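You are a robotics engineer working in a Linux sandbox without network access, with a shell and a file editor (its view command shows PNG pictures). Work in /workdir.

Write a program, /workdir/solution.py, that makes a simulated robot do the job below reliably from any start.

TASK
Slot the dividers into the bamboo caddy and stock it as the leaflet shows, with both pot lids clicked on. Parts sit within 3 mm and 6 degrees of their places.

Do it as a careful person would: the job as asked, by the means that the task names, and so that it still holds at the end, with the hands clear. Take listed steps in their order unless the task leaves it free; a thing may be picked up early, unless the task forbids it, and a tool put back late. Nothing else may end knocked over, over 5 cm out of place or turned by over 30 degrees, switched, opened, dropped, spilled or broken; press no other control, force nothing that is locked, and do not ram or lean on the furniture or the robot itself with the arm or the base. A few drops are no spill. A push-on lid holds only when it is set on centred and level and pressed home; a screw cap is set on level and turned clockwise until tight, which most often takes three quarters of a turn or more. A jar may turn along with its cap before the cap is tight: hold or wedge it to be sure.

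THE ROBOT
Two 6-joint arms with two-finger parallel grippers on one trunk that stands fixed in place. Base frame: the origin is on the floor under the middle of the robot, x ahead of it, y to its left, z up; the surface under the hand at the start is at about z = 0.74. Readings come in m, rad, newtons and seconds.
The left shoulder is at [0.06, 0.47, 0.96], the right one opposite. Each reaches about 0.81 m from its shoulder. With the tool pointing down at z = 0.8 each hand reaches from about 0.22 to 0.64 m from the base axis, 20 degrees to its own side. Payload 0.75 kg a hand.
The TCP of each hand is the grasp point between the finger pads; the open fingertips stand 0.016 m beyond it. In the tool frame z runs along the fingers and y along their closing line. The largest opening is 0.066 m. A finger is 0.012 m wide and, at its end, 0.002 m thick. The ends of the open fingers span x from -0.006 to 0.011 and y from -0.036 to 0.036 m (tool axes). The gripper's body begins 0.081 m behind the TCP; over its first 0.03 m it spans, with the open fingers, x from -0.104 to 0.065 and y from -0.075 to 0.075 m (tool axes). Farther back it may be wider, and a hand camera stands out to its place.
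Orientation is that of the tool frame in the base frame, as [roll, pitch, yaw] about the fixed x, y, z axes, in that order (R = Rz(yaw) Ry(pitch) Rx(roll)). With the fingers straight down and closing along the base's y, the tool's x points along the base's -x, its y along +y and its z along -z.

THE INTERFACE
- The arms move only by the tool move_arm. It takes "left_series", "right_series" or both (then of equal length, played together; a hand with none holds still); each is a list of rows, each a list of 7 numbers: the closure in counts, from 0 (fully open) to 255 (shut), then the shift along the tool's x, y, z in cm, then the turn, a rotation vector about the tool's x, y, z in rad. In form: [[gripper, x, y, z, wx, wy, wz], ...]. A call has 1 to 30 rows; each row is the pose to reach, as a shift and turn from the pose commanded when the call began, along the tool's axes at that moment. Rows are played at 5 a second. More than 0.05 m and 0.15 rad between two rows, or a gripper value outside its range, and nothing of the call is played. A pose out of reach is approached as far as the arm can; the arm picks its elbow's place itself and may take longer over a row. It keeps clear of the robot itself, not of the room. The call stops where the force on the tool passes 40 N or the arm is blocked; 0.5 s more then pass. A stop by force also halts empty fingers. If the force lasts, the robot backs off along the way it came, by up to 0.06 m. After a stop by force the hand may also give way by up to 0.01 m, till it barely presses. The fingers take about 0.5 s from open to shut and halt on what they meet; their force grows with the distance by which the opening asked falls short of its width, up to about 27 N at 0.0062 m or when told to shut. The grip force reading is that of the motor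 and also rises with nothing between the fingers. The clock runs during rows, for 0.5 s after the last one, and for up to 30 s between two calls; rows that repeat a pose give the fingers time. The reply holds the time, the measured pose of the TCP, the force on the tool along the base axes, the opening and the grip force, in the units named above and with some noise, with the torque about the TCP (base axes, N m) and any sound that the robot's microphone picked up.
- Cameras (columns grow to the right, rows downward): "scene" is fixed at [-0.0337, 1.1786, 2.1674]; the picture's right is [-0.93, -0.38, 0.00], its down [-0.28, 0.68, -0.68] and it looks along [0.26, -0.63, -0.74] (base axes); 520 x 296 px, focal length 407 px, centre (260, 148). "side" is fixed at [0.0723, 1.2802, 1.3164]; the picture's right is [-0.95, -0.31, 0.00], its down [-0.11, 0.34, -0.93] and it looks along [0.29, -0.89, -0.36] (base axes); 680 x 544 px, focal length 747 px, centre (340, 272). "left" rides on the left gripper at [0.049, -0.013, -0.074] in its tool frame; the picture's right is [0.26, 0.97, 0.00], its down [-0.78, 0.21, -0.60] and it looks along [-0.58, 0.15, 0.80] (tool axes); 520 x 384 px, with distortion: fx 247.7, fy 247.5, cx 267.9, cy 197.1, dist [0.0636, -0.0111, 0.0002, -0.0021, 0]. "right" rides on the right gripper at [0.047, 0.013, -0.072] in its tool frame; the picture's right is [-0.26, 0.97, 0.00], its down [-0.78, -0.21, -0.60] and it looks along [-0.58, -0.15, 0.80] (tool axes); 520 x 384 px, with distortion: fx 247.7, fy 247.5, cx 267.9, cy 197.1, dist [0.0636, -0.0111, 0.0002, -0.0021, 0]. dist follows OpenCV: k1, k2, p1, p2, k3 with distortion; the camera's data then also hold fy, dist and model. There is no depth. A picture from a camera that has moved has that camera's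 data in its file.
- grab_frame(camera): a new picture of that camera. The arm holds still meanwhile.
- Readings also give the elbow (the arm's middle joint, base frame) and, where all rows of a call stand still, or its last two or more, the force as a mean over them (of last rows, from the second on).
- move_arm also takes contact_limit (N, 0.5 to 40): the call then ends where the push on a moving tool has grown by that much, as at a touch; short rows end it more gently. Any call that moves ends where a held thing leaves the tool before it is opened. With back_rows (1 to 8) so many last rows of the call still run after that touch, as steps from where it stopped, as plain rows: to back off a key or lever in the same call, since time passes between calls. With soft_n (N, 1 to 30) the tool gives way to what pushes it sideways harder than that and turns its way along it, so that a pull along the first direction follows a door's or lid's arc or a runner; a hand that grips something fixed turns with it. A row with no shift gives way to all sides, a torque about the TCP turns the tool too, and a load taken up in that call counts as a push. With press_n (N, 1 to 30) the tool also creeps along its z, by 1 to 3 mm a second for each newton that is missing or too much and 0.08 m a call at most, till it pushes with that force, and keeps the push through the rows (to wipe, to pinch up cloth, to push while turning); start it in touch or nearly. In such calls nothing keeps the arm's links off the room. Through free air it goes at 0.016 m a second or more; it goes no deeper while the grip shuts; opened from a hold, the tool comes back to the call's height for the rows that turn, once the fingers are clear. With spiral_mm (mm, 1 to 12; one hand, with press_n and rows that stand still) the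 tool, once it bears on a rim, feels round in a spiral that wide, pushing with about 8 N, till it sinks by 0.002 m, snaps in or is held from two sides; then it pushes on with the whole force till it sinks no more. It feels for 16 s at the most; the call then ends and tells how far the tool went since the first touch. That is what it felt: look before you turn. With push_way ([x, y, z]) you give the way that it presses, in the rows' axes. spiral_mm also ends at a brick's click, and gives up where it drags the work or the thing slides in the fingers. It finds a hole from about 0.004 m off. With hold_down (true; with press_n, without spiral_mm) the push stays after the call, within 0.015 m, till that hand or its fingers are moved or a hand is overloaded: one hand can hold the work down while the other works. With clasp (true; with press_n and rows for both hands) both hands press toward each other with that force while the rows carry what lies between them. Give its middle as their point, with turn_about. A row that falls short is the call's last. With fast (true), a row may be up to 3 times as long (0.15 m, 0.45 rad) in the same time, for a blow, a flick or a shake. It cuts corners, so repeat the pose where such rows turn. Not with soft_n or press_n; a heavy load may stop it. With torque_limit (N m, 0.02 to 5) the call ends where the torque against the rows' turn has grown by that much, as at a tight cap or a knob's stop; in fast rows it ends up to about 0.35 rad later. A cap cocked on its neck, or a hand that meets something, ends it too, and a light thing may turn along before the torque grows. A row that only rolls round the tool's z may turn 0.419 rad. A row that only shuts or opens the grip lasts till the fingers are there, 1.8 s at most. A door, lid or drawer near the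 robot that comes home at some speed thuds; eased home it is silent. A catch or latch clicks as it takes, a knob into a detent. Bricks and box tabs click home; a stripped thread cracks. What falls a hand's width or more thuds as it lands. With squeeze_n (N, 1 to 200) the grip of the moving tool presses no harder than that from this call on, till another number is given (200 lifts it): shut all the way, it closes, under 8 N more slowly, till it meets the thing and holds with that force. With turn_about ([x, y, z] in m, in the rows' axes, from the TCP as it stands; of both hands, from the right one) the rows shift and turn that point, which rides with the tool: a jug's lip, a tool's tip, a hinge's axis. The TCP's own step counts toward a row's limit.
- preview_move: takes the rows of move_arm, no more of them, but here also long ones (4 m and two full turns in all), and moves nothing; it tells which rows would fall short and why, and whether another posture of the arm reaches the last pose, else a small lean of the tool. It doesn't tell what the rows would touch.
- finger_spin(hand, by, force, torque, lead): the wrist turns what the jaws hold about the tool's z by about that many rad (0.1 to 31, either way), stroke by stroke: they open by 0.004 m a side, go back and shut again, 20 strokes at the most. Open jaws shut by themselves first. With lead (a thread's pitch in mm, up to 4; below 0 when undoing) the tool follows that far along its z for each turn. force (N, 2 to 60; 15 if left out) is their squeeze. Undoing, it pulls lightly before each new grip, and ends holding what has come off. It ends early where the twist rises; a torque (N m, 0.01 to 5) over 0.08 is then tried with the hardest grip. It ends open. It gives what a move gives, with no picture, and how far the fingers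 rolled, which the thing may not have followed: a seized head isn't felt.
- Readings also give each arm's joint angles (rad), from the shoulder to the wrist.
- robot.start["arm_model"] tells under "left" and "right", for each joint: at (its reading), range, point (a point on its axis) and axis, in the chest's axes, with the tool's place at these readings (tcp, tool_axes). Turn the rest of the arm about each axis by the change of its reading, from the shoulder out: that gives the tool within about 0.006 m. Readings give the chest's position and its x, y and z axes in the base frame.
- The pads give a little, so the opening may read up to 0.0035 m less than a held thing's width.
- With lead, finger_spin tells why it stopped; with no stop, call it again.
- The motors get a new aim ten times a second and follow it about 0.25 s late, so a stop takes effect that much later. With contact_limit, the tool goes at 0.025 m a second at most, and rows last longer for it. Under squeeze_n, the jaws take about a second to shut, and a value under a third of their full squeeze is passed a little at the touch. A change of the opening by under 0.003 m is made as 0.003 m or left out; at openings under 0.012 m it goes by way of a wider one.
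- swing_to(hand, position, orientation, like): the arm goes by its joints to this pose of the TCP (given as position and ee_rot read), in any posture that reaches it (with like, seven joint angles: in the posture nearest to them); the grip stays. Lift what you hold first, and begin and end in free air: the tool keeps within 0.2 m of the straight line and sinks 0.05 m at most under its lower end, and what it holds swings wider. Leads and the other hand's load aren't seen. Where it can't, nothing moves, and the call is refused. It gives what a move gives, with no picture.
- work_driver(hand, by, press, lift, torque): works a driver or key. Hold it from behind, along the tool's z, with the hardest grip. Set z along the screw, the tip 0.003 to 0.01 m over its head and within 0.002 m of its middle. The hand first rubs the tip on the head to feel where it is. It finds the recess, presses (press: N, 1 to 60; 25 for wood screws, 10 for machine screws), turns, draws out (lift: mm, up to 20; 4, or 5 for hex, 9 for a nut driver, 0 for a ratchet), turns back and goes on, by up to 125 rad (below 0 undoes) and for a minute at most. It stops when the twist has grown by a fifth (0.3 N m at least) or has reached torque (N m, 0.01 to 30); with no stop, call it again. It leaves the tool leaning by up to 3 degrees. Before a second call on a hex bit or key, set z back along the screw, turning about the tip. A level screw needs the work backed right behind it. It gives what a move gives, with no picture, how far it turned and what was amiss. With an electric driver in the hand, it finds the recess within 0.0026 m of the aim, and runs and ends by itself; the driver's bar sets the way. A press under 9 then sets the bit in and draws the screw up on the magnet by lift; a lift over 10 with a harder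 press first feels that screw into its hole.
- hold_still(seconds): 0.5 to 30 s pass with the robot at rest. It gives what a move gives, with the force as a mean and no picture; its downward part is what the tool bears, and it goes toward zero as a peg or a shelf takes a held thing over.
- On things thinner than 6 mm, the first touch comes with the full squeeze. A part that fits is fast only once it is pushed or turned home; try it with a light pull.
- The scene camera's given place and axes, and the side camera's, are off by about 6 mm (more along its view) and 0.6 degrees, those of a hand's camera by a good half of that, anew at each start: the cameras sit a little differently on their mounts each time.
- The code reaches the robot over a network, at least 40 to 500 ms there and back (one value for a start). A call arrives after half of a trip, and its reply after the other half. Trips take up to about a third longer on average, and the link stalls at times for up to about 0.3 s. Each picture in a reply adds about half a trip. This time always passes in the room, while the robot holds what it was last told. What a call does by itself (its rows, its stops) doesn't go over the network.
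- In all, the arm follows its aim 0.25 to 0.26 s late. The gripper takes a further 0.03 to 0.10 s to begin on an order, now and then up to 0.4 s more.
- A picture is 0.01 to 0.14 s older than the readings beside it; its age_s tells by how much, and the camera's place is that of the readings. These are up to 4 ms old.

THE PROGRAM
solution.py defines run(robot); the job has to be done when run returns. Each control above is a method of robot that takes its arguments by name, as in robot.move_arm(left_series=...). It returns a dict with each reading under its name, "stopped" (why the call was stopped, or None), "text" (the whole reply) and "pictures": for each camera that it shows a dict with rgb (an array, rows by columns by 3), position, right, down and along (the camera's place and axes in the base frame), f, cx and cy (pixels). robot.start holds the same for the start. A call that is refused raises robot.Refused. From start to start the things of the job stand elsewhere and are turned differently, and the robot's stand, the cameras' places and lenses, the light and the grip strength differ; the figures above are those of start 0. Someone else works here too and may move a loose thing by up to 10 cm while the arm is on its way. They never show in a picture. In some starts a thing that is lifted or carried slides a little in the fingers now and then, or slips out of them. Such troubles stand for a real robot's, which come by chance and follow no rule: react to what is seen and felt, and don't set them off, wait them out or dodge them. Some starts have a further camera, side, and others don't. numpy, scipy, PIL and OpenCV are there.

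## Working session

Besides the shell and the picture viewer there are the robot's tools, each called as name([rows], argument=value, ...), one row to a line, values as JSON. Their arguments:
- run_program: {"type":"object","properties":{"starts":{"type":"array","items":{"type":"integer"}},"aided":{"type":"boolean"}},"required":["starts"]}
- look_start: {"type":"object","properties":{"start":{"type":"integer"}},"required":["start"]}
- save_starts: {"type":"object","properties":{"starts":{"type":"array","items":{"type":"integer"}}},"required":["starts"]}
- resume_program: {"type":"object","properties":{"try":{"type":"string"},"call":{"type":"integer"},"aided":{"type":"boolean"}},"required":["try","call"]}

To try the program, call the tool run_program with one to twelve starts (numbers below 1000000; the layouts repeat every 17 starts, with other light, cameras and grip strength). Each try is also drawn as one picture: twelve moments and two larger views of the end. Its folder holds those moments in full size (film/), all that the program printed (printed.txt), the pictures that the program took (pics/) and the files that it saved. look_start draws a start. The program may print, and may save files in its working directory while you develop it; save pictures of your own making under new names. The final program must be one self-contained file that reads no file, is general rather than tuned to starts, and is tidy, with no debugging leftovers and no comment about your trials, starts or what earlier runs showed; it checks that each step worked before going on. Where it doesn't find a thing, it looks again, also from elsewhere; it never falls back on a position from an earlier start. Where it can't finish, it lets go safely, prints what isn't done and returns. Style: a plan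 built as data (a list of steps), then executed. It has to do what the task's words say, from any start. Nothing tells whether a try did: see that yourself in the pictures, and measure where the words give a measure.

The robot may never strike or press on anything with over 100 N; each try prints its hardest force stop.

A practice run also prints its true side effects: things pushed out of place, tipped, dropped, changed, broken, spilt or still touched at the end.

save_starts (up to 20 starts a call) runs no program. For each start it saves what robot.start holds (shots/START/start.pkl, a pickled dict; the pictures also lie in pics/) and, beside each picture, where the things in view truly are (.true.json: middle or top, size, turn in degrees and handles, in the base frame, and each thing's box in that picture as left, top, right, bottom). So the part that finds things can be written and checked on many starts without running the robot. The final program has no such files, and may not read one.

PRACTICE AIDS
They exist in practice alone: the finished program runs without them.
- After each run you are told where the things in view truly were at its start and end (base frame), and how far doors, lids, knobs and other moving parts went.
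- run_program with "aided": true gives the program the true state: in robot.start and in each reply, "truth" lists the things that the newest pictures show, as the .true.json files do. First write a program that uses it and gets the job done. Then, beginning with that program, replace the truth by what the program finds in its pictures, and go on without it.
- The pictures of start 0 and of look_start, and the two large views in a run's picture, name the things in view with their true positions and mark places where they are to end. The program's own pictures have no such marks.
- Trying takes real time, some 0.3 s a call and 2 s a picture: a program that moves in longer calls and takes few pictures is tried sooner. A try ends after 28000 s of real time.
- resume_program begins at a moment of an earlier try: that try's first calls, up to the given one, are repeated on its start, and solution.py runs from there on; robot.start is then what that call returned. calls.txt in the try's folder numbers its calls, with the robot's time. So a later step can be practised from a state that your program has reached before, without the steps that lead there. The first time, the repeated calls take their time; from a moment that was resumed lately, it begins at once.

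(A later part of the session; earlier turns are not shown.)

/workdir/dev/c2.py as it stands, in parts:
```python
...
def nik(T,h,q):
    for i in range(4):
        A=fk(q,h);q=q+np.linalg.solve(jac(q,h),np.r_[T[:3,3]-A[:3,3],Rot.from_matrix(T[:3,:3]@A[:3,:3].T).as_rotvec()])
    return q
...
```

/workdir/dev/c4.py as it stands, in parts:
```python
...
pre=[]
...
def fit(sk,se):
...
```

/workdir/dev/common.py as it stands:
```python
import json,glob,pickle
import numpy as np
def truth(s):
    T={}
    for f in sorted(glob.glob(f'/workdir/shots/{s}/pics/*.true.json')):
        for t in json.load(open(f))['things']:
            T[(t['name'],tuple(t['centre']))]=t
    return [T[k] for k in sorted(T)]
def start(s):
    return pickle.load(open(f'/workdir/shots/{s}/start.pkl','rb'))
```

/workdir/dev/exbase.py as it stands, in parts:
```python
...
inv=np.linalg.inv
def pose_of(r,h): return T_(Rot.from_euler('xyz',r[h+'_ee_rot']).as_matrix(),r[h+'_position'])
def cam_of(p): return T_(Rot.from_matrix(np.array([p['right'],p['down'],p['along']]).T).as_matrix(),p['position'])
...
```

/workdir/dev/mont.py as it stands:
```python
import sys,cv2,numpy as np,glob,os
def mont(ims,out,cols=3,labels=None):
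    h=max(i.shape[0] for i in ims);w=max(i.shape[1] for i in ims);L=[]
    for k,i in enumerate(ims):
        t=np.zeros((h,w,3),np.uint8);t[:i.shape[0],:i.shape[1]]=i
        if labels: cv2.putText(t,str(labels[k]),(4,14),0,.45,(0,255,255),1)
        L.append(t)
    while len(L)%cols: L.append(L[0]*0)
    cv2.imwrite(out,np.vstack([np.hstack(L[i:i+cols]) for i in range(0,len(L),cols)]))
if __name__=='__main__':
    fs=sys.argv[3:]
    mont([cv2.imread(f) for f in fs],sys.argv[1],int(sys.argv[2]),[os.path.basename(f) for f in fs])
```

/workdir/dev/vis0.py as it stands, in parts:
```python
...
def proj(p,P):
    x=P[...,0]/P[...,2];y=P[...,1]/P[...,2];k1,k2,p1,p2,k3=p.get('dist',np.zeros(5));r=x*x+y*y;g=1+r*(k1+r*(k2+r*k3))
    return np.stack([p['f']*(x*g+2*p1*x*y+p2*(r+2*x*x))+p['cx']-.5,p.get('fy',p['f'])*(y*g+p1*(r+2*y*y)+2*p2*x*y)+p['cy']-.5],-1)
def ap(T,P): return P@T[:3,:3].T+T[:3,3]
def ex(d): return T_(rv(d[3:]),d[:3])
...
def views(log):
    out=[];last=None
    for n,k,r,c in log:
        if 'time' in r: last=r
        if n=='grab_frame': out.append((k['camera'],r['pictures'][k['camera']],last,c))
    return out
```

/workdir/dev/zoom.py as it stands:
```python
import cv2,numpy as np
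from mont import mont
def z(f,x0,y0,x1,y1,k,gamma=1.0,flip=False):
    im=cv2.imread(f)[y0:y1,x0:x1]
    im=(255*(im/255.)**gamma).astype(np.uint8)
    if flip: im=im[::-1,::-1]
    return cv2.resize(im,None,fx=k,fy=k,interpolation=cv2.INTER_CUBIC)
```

run_program(starts=[0,1])

```text
start 0: the program ran to its end; ended at 232 s after 95 calls; force stops 0; side effects: none; picture: runs/006_start0/film.png
truly, at the start (base frame, m): bamboo caddy middle [0.489, 0.038, 0.762], turned 99.0 degrees; long divider middle [0.291, 0.063, 0.764], turned -89.0 degrees; short divider middle [0.28, 0.272, 0.764], turned -121.0 degrees; short divider middle [0.314, 0.251, 0.764], turned -121.0 degrees; short divider middle [0.349, 0.231, 0.764], turned -121.0 degrees; mini shampoo middle [0.395, -0.171, 0.785], turned 46.0 degrees; mini conditioner middle [0.519, -0.362, 0.785], turned 123.0 degrees; mini shower gel middle [0.42, -0.313, 0.785], turned -63.0 degrees; mini lotion middle [0.492, -0.219, 0.785], turned 17.0 degrees; swab pot middle [0.308, 0.453, 0.769], turned 145.0 degrees; cotton pad pot middle [0.542, 0.272, 0.769], turned -177.0 degrees; shower cap box middle [0.357, -0.003, 0.77], turned -101.0 degrees; bath cube box middle [0.337, -0.358, 0.77], turned 175.0 degrees; pot lid middle [0.485, 0.474, 0.754], turned -179.0 degrees; pot lid middle [0.369, 0.365, 0.754], turned 98.0 degrees; slotted rest middle [0.291, 0.063, 0.748], turned -89.0 degrees
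truly, at the end (base frame, m): bamboo caddy middle [0.489, 0.038, 0.762], turned 99.0 degrees; long divider middle [0.291, 0.063, 0.764], turned -89.0 degrees; short divider middle [0.28, 0.272, 0.764], turned -121.0 degrees; short divider middle [0.314, 0.251, 0.764], turned -121.0 degrees; short divider middle [0.349, 0.231, 0.764], turned -121.0 degrees; mini shampoo middle [0.395, -0.171, 0.785], turned 46.0 degrees; mini conditioner middle [0.519, -0.362, 0.785], turned 123.0 degrees; mini shower gel middle [0.42, -0.313, 0.785], turned -63.0 degrees; mini lotion middle [0.492, -0.219, 0.785], turned 17.0 degrees; swab pot middle [0.308, 0.453, 0.769], turned 145.0 degrees; cotton pad pot middle [0.542, 0.272, 0.769], turned -177.0 degrees; shower cap box middle [0.357, -0.003, 0.77], turned -101.0 degrees; bath cube box middle [0.337, -0.358, 0.77], turned 175.0 degrees; pot lid middle [0.485, 0.474, 0.754], turned -179.0 degrees; pot lid middle [0.369, 0.365, 0.754], turned 98.0 degrees; slotted rest middle [0.291, 0.063, 0.748], turned -89.0 degrees
A [-0.1   0.21  0.52 -0.22 -0.08 -0.3  -0.48  2.74 -5.15] sd [0.11 0.24 0.51 0.17 0.34 0.25 0.85 0.88 0.81]
B [-0.11  0.45  0.1  -0.34  0.12 -0.14  0.46  2.46 -5.34] sd [0.09 0.12 0.27 0.14 0.16 0.18 0.73 0.77 1.18]
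C [-0.14  0.87 -0.09 -0.27  0.64 -0.13 -0.63  3.38 -8.68] sd [0.09 0.11 0.33 0.14 0.34 0.13 0.57 1.08 1.57]
D [ -0.15   1.13  -0.21  -0.31   0.38  -0.15   0.38   2.82 -10.43] sd [0.07 0.04 0.48 0.09 0.34 0.11 0.62 1.07 2.69]
cart 2 [ -0.13   1.07  -0.12  -0.23   0.46   0.13  -0.41   2.93 -10.31] sd [0.11 0.17 0.72 0.06 0.42 0.13 1.85 1.36 5.24]
cart 5 [-0.14  0.99 -0.26 -0.24  0.52  0.09  0.05  2.64 -8.81] sd [0.06 0.17 0.25 0.05 0.13 0.08 0.74 0.6  2.27]
cart 10 [-0.12  1.09 -0.24 -0.24  0.48  0.13 -0.07  2.56 -9.89] sd [0.05 0.13 0.21 0.03 0.13 0.05 0.61 0.54 1.79]

start 1: the program ran to its end; ended at 232 s after 95 calls; force stops 0; side effects: none; picture: runs/006_start1/film.png
truly, at the start (base frame, m): bamboo caddy middle [0.458, 0.058, 0.762], turned -91.0 degrees; long divider middle [0.304, -0.049, 0.764], turned -101.0 degrees; short divider middle [0.277, 0.262, 0.764], turned -97.0 degrees; short divider middle [0.317, 0.257, 0.764], turned -97.0 degrees; short divider middle [0.356, 0.253, 0.764], turned -97.0 degrees; mini shampoo middle [0.329, -0.314, 0.785], turned -31.0 degrees; mini conditioner middle [0.416, -0.132, 0.785], turned -26.0 degrees; mini shower gel middle [0.438, -0.224, 0.785], turned -50.0 degrees; mini lotion middle [0.473, -0.3, 0.785], turned -109.0 degrees; swab pot middle [0.57, 0.277, 0.769], turned 96.0 degrees; cotton pad pot middle [0.608, 0.074, 0.769], turned -112.0 degrees; shower cap box middle [0.308, -0.207, 0.77], turned -60.0 degrees; bath cube box middle [0.496, -0.161, 0.77], turned 176.0 degrees; pot lid middle [0.513, 0.498, 0.754], turned -77.0 degrees; pot lid middle [0.443, 0.413, 0.754], turned 130.0 degrees; slotted rest middle [0.304, -0.049, 0.748], turned -101.0 degrees
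truly, at the end (base frame, m): bamboo caddy middle [0.458, 0.058, 0.762], turned -91.0 degrees; long divider middle [0.304, -0.049, 0.764], turned -101.0 degrees; short divider middle [0.277, 0.262, 0.764], turned -97.0 degrees; short divider middle [0.317, 0.257, 0.764], turned -97.0 degrees; short divider middle [0.356, 0.253, 0.764], turned -97.0 degrees; mini shampoo middle [0.329, -0.314, 0.785], turned -31.0 degrees; mini conditioner middle [0.416, -0.132, 0.785], turned -26.0 degrees; mini shower gel middle [0.438, -0.224, 0.785], turned -50.0 degrees; mini lotion middle [0.473, -0.3, 0.785], turned -109.0 degrees; swab pot middle [0.57, 0.277, 0.769], turned 96.0 degrees; cotton pad pot middle [0.608, 0.074, 0.769], turned -112.0 degrees; shower cap box middle [0.308, -0.207, 0.77], turned -60.0 degrees; bath cube box middle [0.496, -0.161, 0.77], turned 176.0 degrees; pot lid middle [0.513, 0.498, 0.754], turned -77.0 degrees; pot lid middle [0.443, 0.413, 0.754], turned 130.0 degrees; slotted rest middle [0.304, -0.049, 0.748], turned -101.0 degrees
A [-0.18  0.33  0.06 -0.28  0.24 -0.29  0.72  2.85 -3.93] sd [0.13 0.24 0.34 0.16 0.19 0.24 0.65 0.88 1.08]
B [-0.09  0.39  0.18 -0.25  0.08 -0.06  0.04  2.24 -5.14] sd [0.08 0.12 0.13 0.11 0.11 0.17 0.44 0.74 1.02]
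C [-0.18  0.81  0.1  -0.26  0.39 -0.14 -0.2   3.64 -9.  ] sd [0.04 0.1  0.19 0.15 0.23 0.14 0.46 0.6  0.92]
D [-0.14  0.95 -0.06 -0.35  0.29 -0.06  0.29  3.   -9.55] sd [0.08 0.03 0.31 0.12 0.21 0.17 0.77 0.68 1.71]
cart 2 [-0.21  0.94 -0.27 -0.29  0.48  0.23  0.83  3.1  -8.26] sd [0.05 0.15 0.32 0.04 0.16 0.07 0.53 0.79 2.05]
cart 5 [-0.1   0.93 -0.12 -0.28  0.34  0.33 -0.01  2.47 -8.94] sd [0.04 0.18 0.2  0.04 0.13 0.06 0.43 0.73 2.23]
cart 10 [-0.15  1.   -0.12 -0.3   0.37  0.27  0.18  2.97 -9.67] sd [0.04 0.13 0.22 0.05 0.11 0.07 0.51 0.57 1.65]
```

```bash
cd /workdir
cd dev; python3 -c "
from zoom import *
from vis0 import *
V=views(pickle.load(open('../runs/004_start2/log.pkl','rb')))
print([(v[0],v[2][v[0]+'_gripper_width']) for v in V[31:37]+V[-6:]])
p='../runs/004_start2/pics/'
mont([z(p+f+'.png',0,0,520,384,1.3,.55) for f in('237_left','241_left','247_left','123_right','127_right','134_right')],'../pics/a.png',3)
"
```

```text
[('right', 0.0659), ('right', 0.05), ('right', 0.035), ('right', 0.019), ('right', 0.0061), ('right', 0.0), ('left', 0.0659), ('left', 0.05), ('left', 0.035), ('left', 0.019), ('left', 0.0061), ('left', 0.0)]
```

View /workdir/pics/a.png

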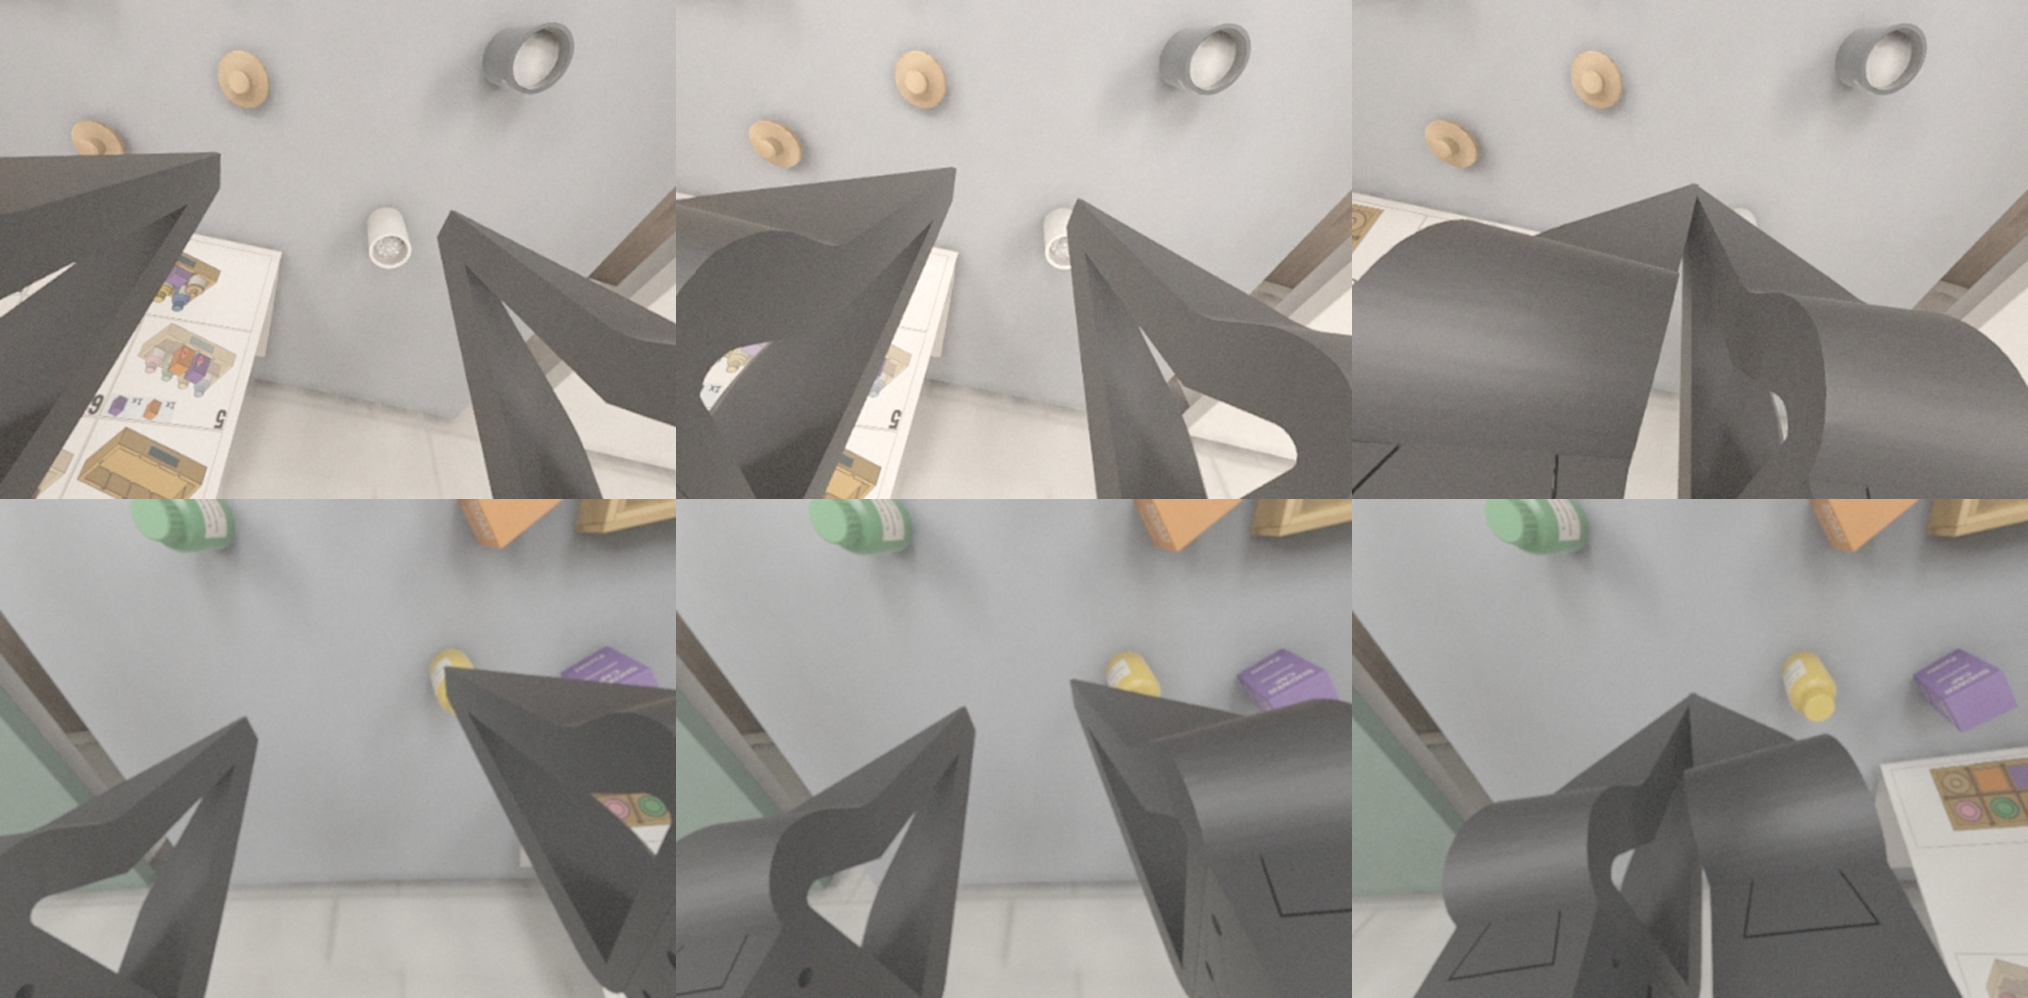

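```bash
cd /workdir/dev; cat > f1.py <<'E'
from vis0 import *
from common import start
from scipy.optimize import least_squares
from mont import mont
V=views(pickle.load(open('../runs/004_start2/log.pkl','rb')))
S=[(v[0],v[1],v[2][v[0]+'_gripper_width'],inv(pose_of(v[2],v[0]))@cam_of(v[1]),v[0]) for v in V[31:37]+V[-6:]]
for s in (0,1,3,5,6,7,9,11,13,14):
    d=start(s)
    for h in('left','right'): S.append((h,d['pictures'][h],.066,inv(pose_of(d,h))@cam_of(d['pictures'][h]),h+str(s)))
keys=sorted({s[4] for s in S})
X0={k:[s[3] for s in S if s[4]==k][0] for k in keys}
def contour(p):
    g=cv2.GaussianBlur(p['rgb'].max(2),(3,3),.7).astype(np.float32);H,W=g.shape
    m=(g<.62*np.median(g[:100])).astype(np.uint8);n,l=cv2.connectedComponents(cv2.morphologyEx(m,cv2.MORPH_OPEN,np.ones((2,2))));m=np.isin(l,[k for k in set(l[-1])|set(l[250:,0])|set(l[250:,-1]) if k and (l==k).sum()>5000])
    c=np.concatenate([c[:,0] for c in cv2.findContours(m.astype(np.uint8),cv2.RETR_EXTERNAL,cv2.CHAIN_APPROX_NONE)[0]]).astype(float)
    c=c[(c[:,0]>4)&(c[:,0]<W-5)&(c[:,1]<H-5)][::4]
    gs=cv2.GaussianBlur(g,(0,0),1.);gx,gy=cv2.Sobel(gs,5,1,0),cv2.Sobel(gs,5,0,1);i=c.astype(int);n=np.c_[gx[i[:,1],i[:,0]],gy[i[:,1],i[:,0]]];n/=np.linalg.norm(n,axis=1)[:,None]+1e-9
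    s=np.arange(-4,4.1,.25);G=c[:,None]+s[None,:,None]*n[:,None];d=np.maximum(np.gradient(map_coordinates(g,[G[...,1],G[...,0]],order=1),axis=1),0)**2
    c=c+((d*s).sum(1)/(d.sum(1)+1e-9))[:,None]*n
    K=np.array([[p['f'],0,p['cx']-.5],[0,p['fy'],p['cy']-.5],[0,0,1]]);return c,cv2.undistortPoints(c[:,None],K,p['dist'])[:,0]
C=[contour(s[1]) for s in S]
def parts(x):
    x=x*1e-3;xa,xb,za,ya,x2,y2,x3,y3,x4,y4,xk,k0,k1,z0,z1,xk2,xk3,k2=x[:18]
    wedge=np.array([[xa,0,za],[xb,0,za],[xa,ya,za],[xb,ya,za],[x2,y2,-.04],[x3,y3,-.04],[x4,y4,-.04],[x3,y4,-.04]])
    kn=np.array([[xk,k0,z0],[xk,k1,z0],[xk2,k0,z1],[xk2,k2,z1],[xk3,k0,-.06],[xk3,k2,-.06],[.01,k0,z0],[.01,k2,z1],[.01,k0,-.06],[.01,k2,-.06]])
    return wedge,kn
def polys(x,s):
    k=keys.index(s[4]);X=X0[s[4]]@ex(x[18+6*k:24+6*k]*1e-3);out=[]
    for sg in(-1,1):
        for P in parts(x):
            Q=ap(inv(X),(P+[0,s[2]/2,0])*[1,sg,1]);u=Q[:,:2]/np.maximum(Q[:,2:],.002);out.append(u[ConvexHull(u).vertices])
    return out
def sd(poly,u):
    e=np.roll(poly,-1,0)-poly;n=np.c_[e[:,1],-e[:,0]]/np.linalg.norm(e,axis=1)[:,None];return ((u[:,None]-poly)*n).sum(2).max(1)
def one(x,i):
    D=np.array([sd(p,C[i][1]) for p in polys(x,S[i])])*248;k=D.argmin(0);w=np.where(k%2,.2,1)*np.where(C[i][0][:,1]<260,1,.3)
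    return D.min(0)*w
x=np.r_[9,-3,16,.5,28,0,-28,0,28,22,30,2,18,-38,-46,34,33,28,np.zeros(6*len(keys))];x0=x.copy()
sig=np.r_[[5]*18,np.tile([2,2,5,6,6,6],len(keys))].astype(float)
for h,m in(('right',[.5,1.2,-7.1,2.5,0,-1.7]),('left',[3,1.5,4.3,3,6,3.5])):
    k=keys.index(h);x0[18+6*k:24+6*k]=m;sig[18+6*k:24+6*k]=[.7,.7,1,2,2,2]
x=x0.copy()
for it in range(30):
    A=np.diag(1/sig**2);b=-(x-x0)/sig**2;al=[];sc=max(.4,8*.75**it)
    for i,s in enumerate(S):
        k=keys.index(s[4]);idx=np.r_[:18,18+6*k:24+6*k];r=one(x,i);J=np.stack([(one(x+1e-3*np.eye(len(x))[j],i)-r)/1e-3 for j in idx],1);w=1/(1+(r/sc)**2)**2/max(1,sc)**2
        A[np.ix_(idx,idx)]+=J.T@(J*w[:,None]);b[idx]-=J.T@(w*r);al.append(r)
    x+=np.linalg.solve(A,b)
print(x[:18].round(2),np.median(np.abs(np.concatenate(al))));M=x[18:].reshape(-1,6);print(M.mean(0),M.std(0));print(M[keys.index('right')],M[keys.index('left')])
ims=[]
for i in (0,2,4,7,9,11):
    p=S[i][1];im=(255*(p['rgb'][...,::-1]/255)**.6).astype(np.uint8).copy()
    for pl in polys(x,S[i]):
        pl=np.concatenate([np.linspace(a,b,200) for a,b in zip(pl,np.roll(pl,-1,0))]);pl=pl[np.abs(pl).max(1)<1.2]
        for u in proj(p,np.c_[pl,np.ones(len(pl))]): cv2.circle(im,(int(round(u[0])),int(round(u[1]))),0,(0,0,255))
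    ims.append(im)
mont(ims,'../pics/a.png',3)
E
time python3 f1.py
```

```text
[  7.92  -1.42  16.63   3.54  26.32   4.13 -21.92   5.69  23.38  16.68  24.32  13.36  17.99 -37.53 -45.88  30.46  32.23  21.62] 1.3894530654939512
[ 0.2666  0.377  -0.8287  0.1054  0.3071  0.5684] [1.718  1.3757 4.729  3.4643 2.2604 2.9138]
[ 1.2823  0.9253 -7.1524  3.005   0.1653 -1.2584] [2.8503 0.0919 6.7347 3.1558 7.0061 7.2791]
real	0m15.242s
user	0m14.596s
sys	0m0.385s
```

View /workdir/pics/a.png

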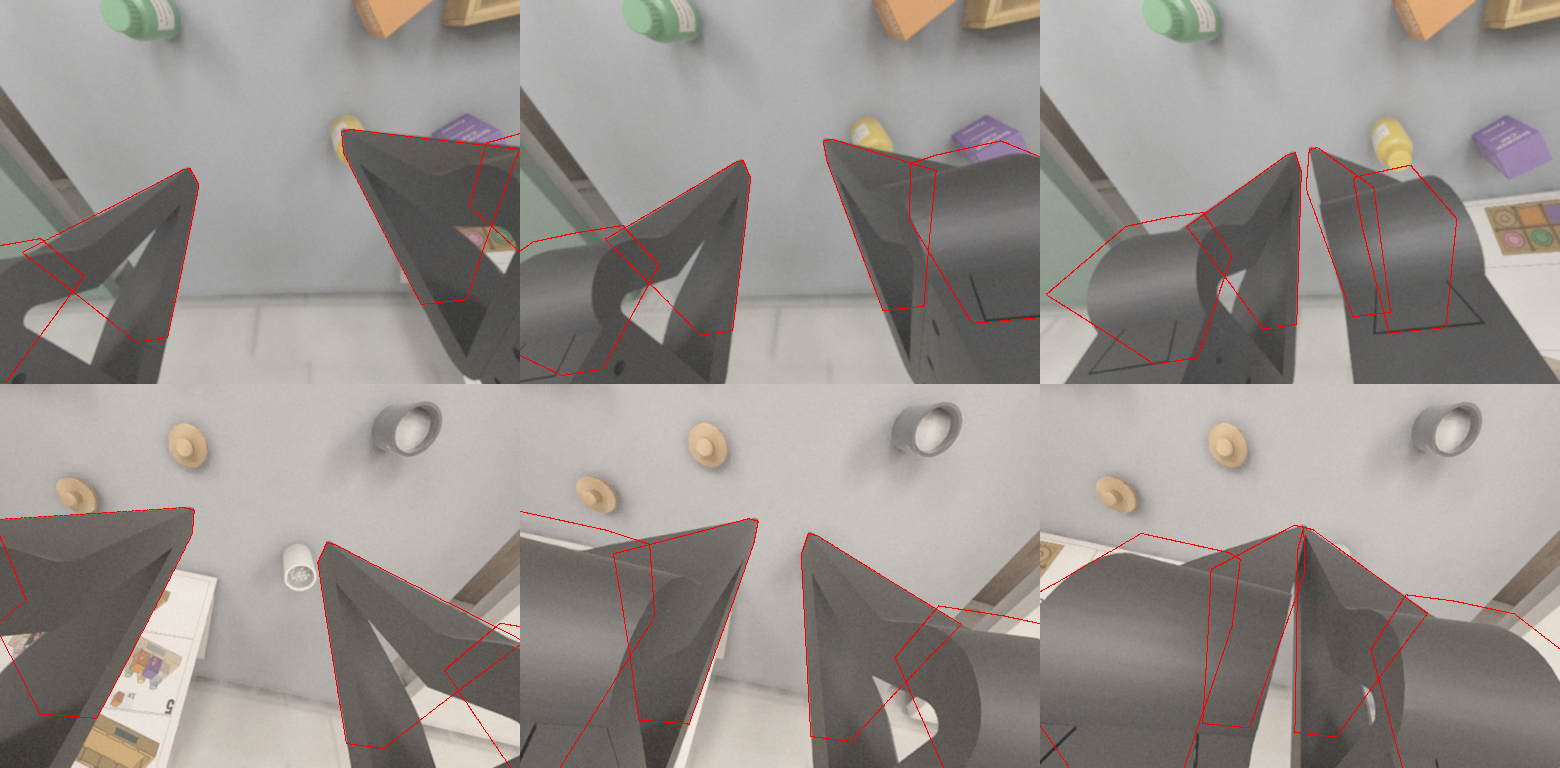

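```bash
cd /workdir/dev; python3 - <<'E'
s=open('f1.py').read()
s=s.replace("    return D.min(0)*w\n","""    d=np.array([D[0],D[2]]);k=np.abs(d).argmin(0);r=d[k,np.arange(len(k))]
    return r[SEL[i]] if SEL else r
SEL=[]
""")
s=s.replace("x=x0.copy()\nfor it in range(30):","""x=x0.copy()
x[:10]=[7.9,-1.4,16.3,1.5,26.3,4.1,-21.9,5.7,24,16.7]
sel=[]
for i,s in enumerate(S):
    X=X0[s[4]]@ex(x[18+6*keys.index(s[4]):24+6*keys.index(s[4])]*1e-3);tips=proj(s[1],ap(inv(X),np.array([[.003,s[2]/2,.016],[.003,-s[2]/2,.016]])))
    dist=np.linalg.norm(C[i][0][:,None]-tips,axis=2).min(1);sel.append((dist<(120 if s[2]>.06 else 85 if s[2]>.03 else 50))&(np.abs(one(x,i))<18))
SEL+=sel
for it in range(30):""").replace("8*.75**it","8*.8**it").replace("max(.4,","max(.3,")
s=s.replace("ims=[]","x[10:18]=[27,2,26,-38,-47,33,34,26]\nims=[]")
open('f2.py','w').write(s)
E
python3 f2.py
```

```text
[  8.76  -1.08  15.96   2.01  24.23   6.03 -20.44   5.17  20.28  25.82  30.     2.    18.   -38.   -46.    34.    33.    28.  ] 0.08627693611984755
[ 0.2635  0.4615 -1.4841  0.0636  0.2975  0.5297] [1.7018 1.504  4.6872 2.2349 1.9387 3.9205]
[ 1.1521  1.0999 -7.7891  3.2     0.25    0.6609] [3.075  0.3093 6.0248 3.3584 5.706  7.3715]
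```

View /workdir/pics/a.png

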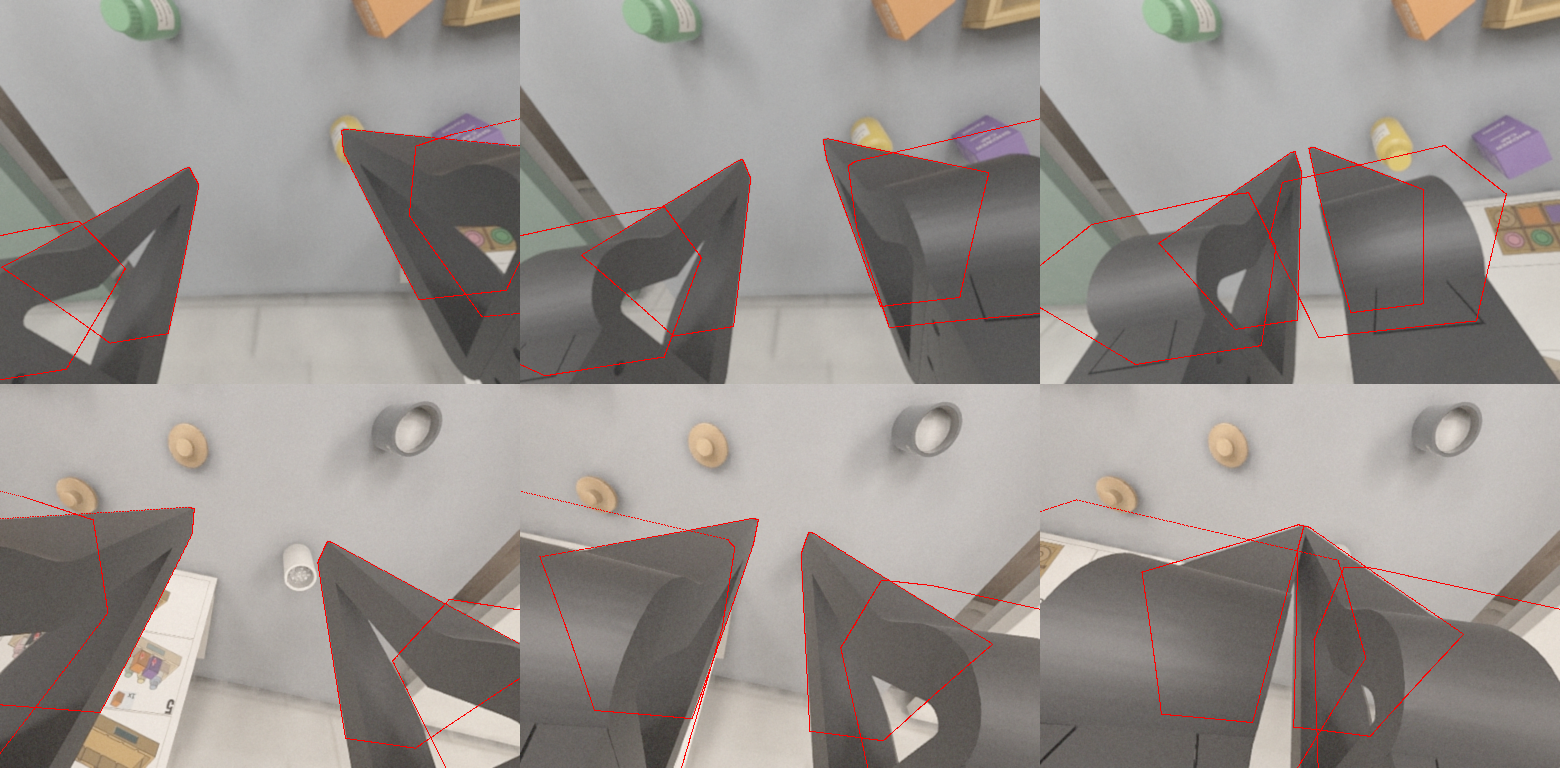

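```bash
cd /workdir
cd dev; cat > c5.py <<'E'
import c4
from c4 import *
t=1e-7
for i,(p,d) in enumerate(zip(pre,D)):
    q=nik(pose_of(d[5],p[0]),p[0],d[1]);pre[i]=(p[0],q)+p[2:]
fit(np.r_[[.05]*6,[t]*6,[.003]*3,[.006]*3,[t]*6],[t]*6)
fit(np.r_[[.05]*6,[.002]*6,[.003]*3,[.006]*3,[t]*6],[.003]*6)
V=views(pickle.load(open('../runs/004_start2/log.pkl','rb')))
for v in V[31:37]: print(lg(inv(pose_of(V[31][2],'right'))@pose_of(v[2],'right'))*1000,lg(inv(cam_of(V[31][1]))@cam_of(v[1]))*1000,v[2]['right_joint angles'])
for v in V[4:37:2]+V[37::3]:
    h,p=v[:2];C=cam_of(p);g=np.stack(np.meshgrid(np.arange(.22,.56,.01),np.arange(-.5,.5,.01),[.74]),-1).reshape(-1,3);Q=ap(inv(C),g);Q=Q[Q[:,2]>.05];u=proj(p,Q[np.abs(Q[:,:2]/Q[:,2:]).max(1)<1.1]).astype(int)
    u=u[(u[:,0]>0)&(u[:,0]<519)&(u[:,1]>0)&(u[:,1]<120)];c=p['rgb'][u[:,1],u[:,0]].astype(float);c=c[(c.max(1)-c.min(1))/c.max(1)<.2]
    m=np.median(c,0) if len(c) else np.ones(3);print(h,len(c),m,(m/m[1]).round(3),p['rgb'].mean((0,1)).round(0))
E
python3 c5.py
```

```text
med 0.18837799270774916 geo [ 0.198  -0.789   3.5436 -5.1843  1.0619 -3.3249  0.0782 -0.0641]
right off [ 0.11  0.39 -0.52 -2.77  2.7  -3.61] comp [ 0. -0. -0. -0.  0.  0.] mount [ 1.4  1.8 -8.2] [ 0.11 -0.13 -0.18] play [ 0.  0. -0.  0.  0.  0.]
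left off [-0.44  0.04 -0.17  3.04 -0.95  1.24] comp [ 0.  0. -0. -0. -0. -0.] mount [2.5 0.2 5.3] [0.13 0.46 0.29] play [ 0.  0. -0.  0. -0. -0.]
slack rms [0. 0. 0. 0. 0. 0.]
med 0.08951283157742793 geo [-0.1846 -1.3017  3.2767 -1.8303 -0.058  -2.5637  0.2653  0.0875]
right off [ 0.13  1.42 -1.12 -2.67  2.85 -3.62] comp [ 0.   -0.08 -0.02 -0.03 -0.01  0.  ] mount [ 1.   0.7 -7. ] [-0.03 -0.04 -0.11] play [ 0.  0. -0. -0.  0.  0.]
left off [-0.57 -0.67  0.22  2.89 -0.92  1.17] comp [ 0.    0.05 -0.   -0.01  0.01 -0.  ] mount [4.  0.  5.1] [0.06 0.28 0.13] play [ 0. -0.  0. -0. -0. -0.]
slack rms [0.0494 0.0582 0.0356 0.045  0.0591 0.0756]
[ 0. -0.  0.  0.  0.  0.] [ 0.  0.  0.  0. -0. -0.] [0.468, 0.12, 0.0, 1.667, -0.002, 1.386, 0.468]
[ 0.892  -0.2946  0.3279 -0.029   6.0149  0.9059] [-0.0816 -0.1218 -0.3294  4.173  -0.6629 -1.1227] [0.466, 0.12, 0.0, 1.667, 0.0, 1.391, 0.466]
[ 1.0869 -0.6912  0.5393 -0.0228  4.0122  0.7519] [-0.54   -0.3973 -0.2658  3.1467  0.2264 -0.8149] [0.466, 0.119, 0.0, 1.67, 0.0, 1.388, 0.464]
[ 1.0869 -0.6912  0.5393 -0.0228  4.0122  0.7519] [-0.54   -0.3973 -0.2658  3.0973  0.1908 -0.8149] [0.466, 0.119, 0.0, 1.67, 0.0, 1.388, 0.464]
[ 1.0869 -0.6912  0.5393 -0.0228  4.0122  0.7519] [-0.54   -0.3973 -0.2658  3.0973  0.1908 -0.8149] [0.466, 0.119, 0.0, 1.67, 0.0, 1.388, 0.464]
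[ 1.0869 -0.6912  0.5393 -0.0228  4.0122  0.7519] [-0.54   -0.3973 -0.2658  3.0973  0.1908 -0.8149] [0.466, 0.119, 0.0, 1.67, 0.0, 1.388, 0.464]
right 142 [97. 95. 94.] [1.021 1.    0.989] [108.  98.  86.]
right 234 [114. 113. 112.] [1.009 1.    0.991] [90. 85. 78.]
right 202 [114.5 113.  112. ] [1.013 1.    0.991] [99. 91. 83.]
right 324 [113. 112. 112.] [1.009 1.    1.   ] [90. 85. 79.]
right 362 [123. 122. 121.] [1.008 1.    0.992] [80. 76. 72.]
right 232 [114. 113. 114.] [1.009 1.    1.009] [79. 74. 71.]
right 257 [104. 103. 102.] [1.01 1.   0.99] [99. 92. 84.]
right 214 [109.  108.  107.5] [1.009 1.    0.995] [78. 73. 69.]
right 388 [122. 121. 120.] [1.008 1.    0.992] [83. 78. 74.]
right 254 [118. 117. 116.] [1.009 1.    0.991] [92. 87. 82.]
right 211 [108. 108. 107.] [1.    1.    0.991] [94. 88. 81.]
right 12 [79.  78.5 76. ] [1.006 1.    0.968] [91. 77. 59.]
right 40 [106. 105. 104.] [1.01 1.   0.99] [83. 72. 58.]
right 43 [104. 101. 100.] [1.03 1.   0.99] [104.  90.  74.]
right 509 [121. 121. 120.] [1.    1.    0.992] [92. 90. 87.]
right 512 [134. 133. 133.] [1.008 1.    1.   ] [98. 96. 93.]
right 511 [122. 122. 121.] [1.    1.    0.992] [94. 91. 88.]
left 182 [116.5 110.  107. ] [1.059 1.    0.973] [94. 84. 74.]
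left 251 [133. 126. 122.] [1.056 1.    0.968] [124. 111.  98.]
left 168 [127.5 120.  115. ] [1.062 1.    0.958] [121. 106.  91.]
left 316 [131.5 125.  118.5] [1.052 1.    0.948] [134. 119. 104.]
left 143 [149. 143. 137.] [1.042 1.    0.958] [131. 116. 100.]
left 271 [150. 143. 138.] [1.049 1.    0.965] [108.  98.  90.]
left 269 [123. 117. 113.] [1.051 1.    0.966] [112. 101.  90.]
left 165 [123. 117. 112.] [1.051 1.    0.957] [101.  90.  79.]
left 19 [108. 101.  95.] [1.069 1.    0.941] [114.  92.  70.]
left 536 [158. 151. 146.] [1.046 1.    0.967] [131. 123. 116.]
left 541 [164. 158. 152.] [1.038 1.    0.962] [117. 111. 105.]
```

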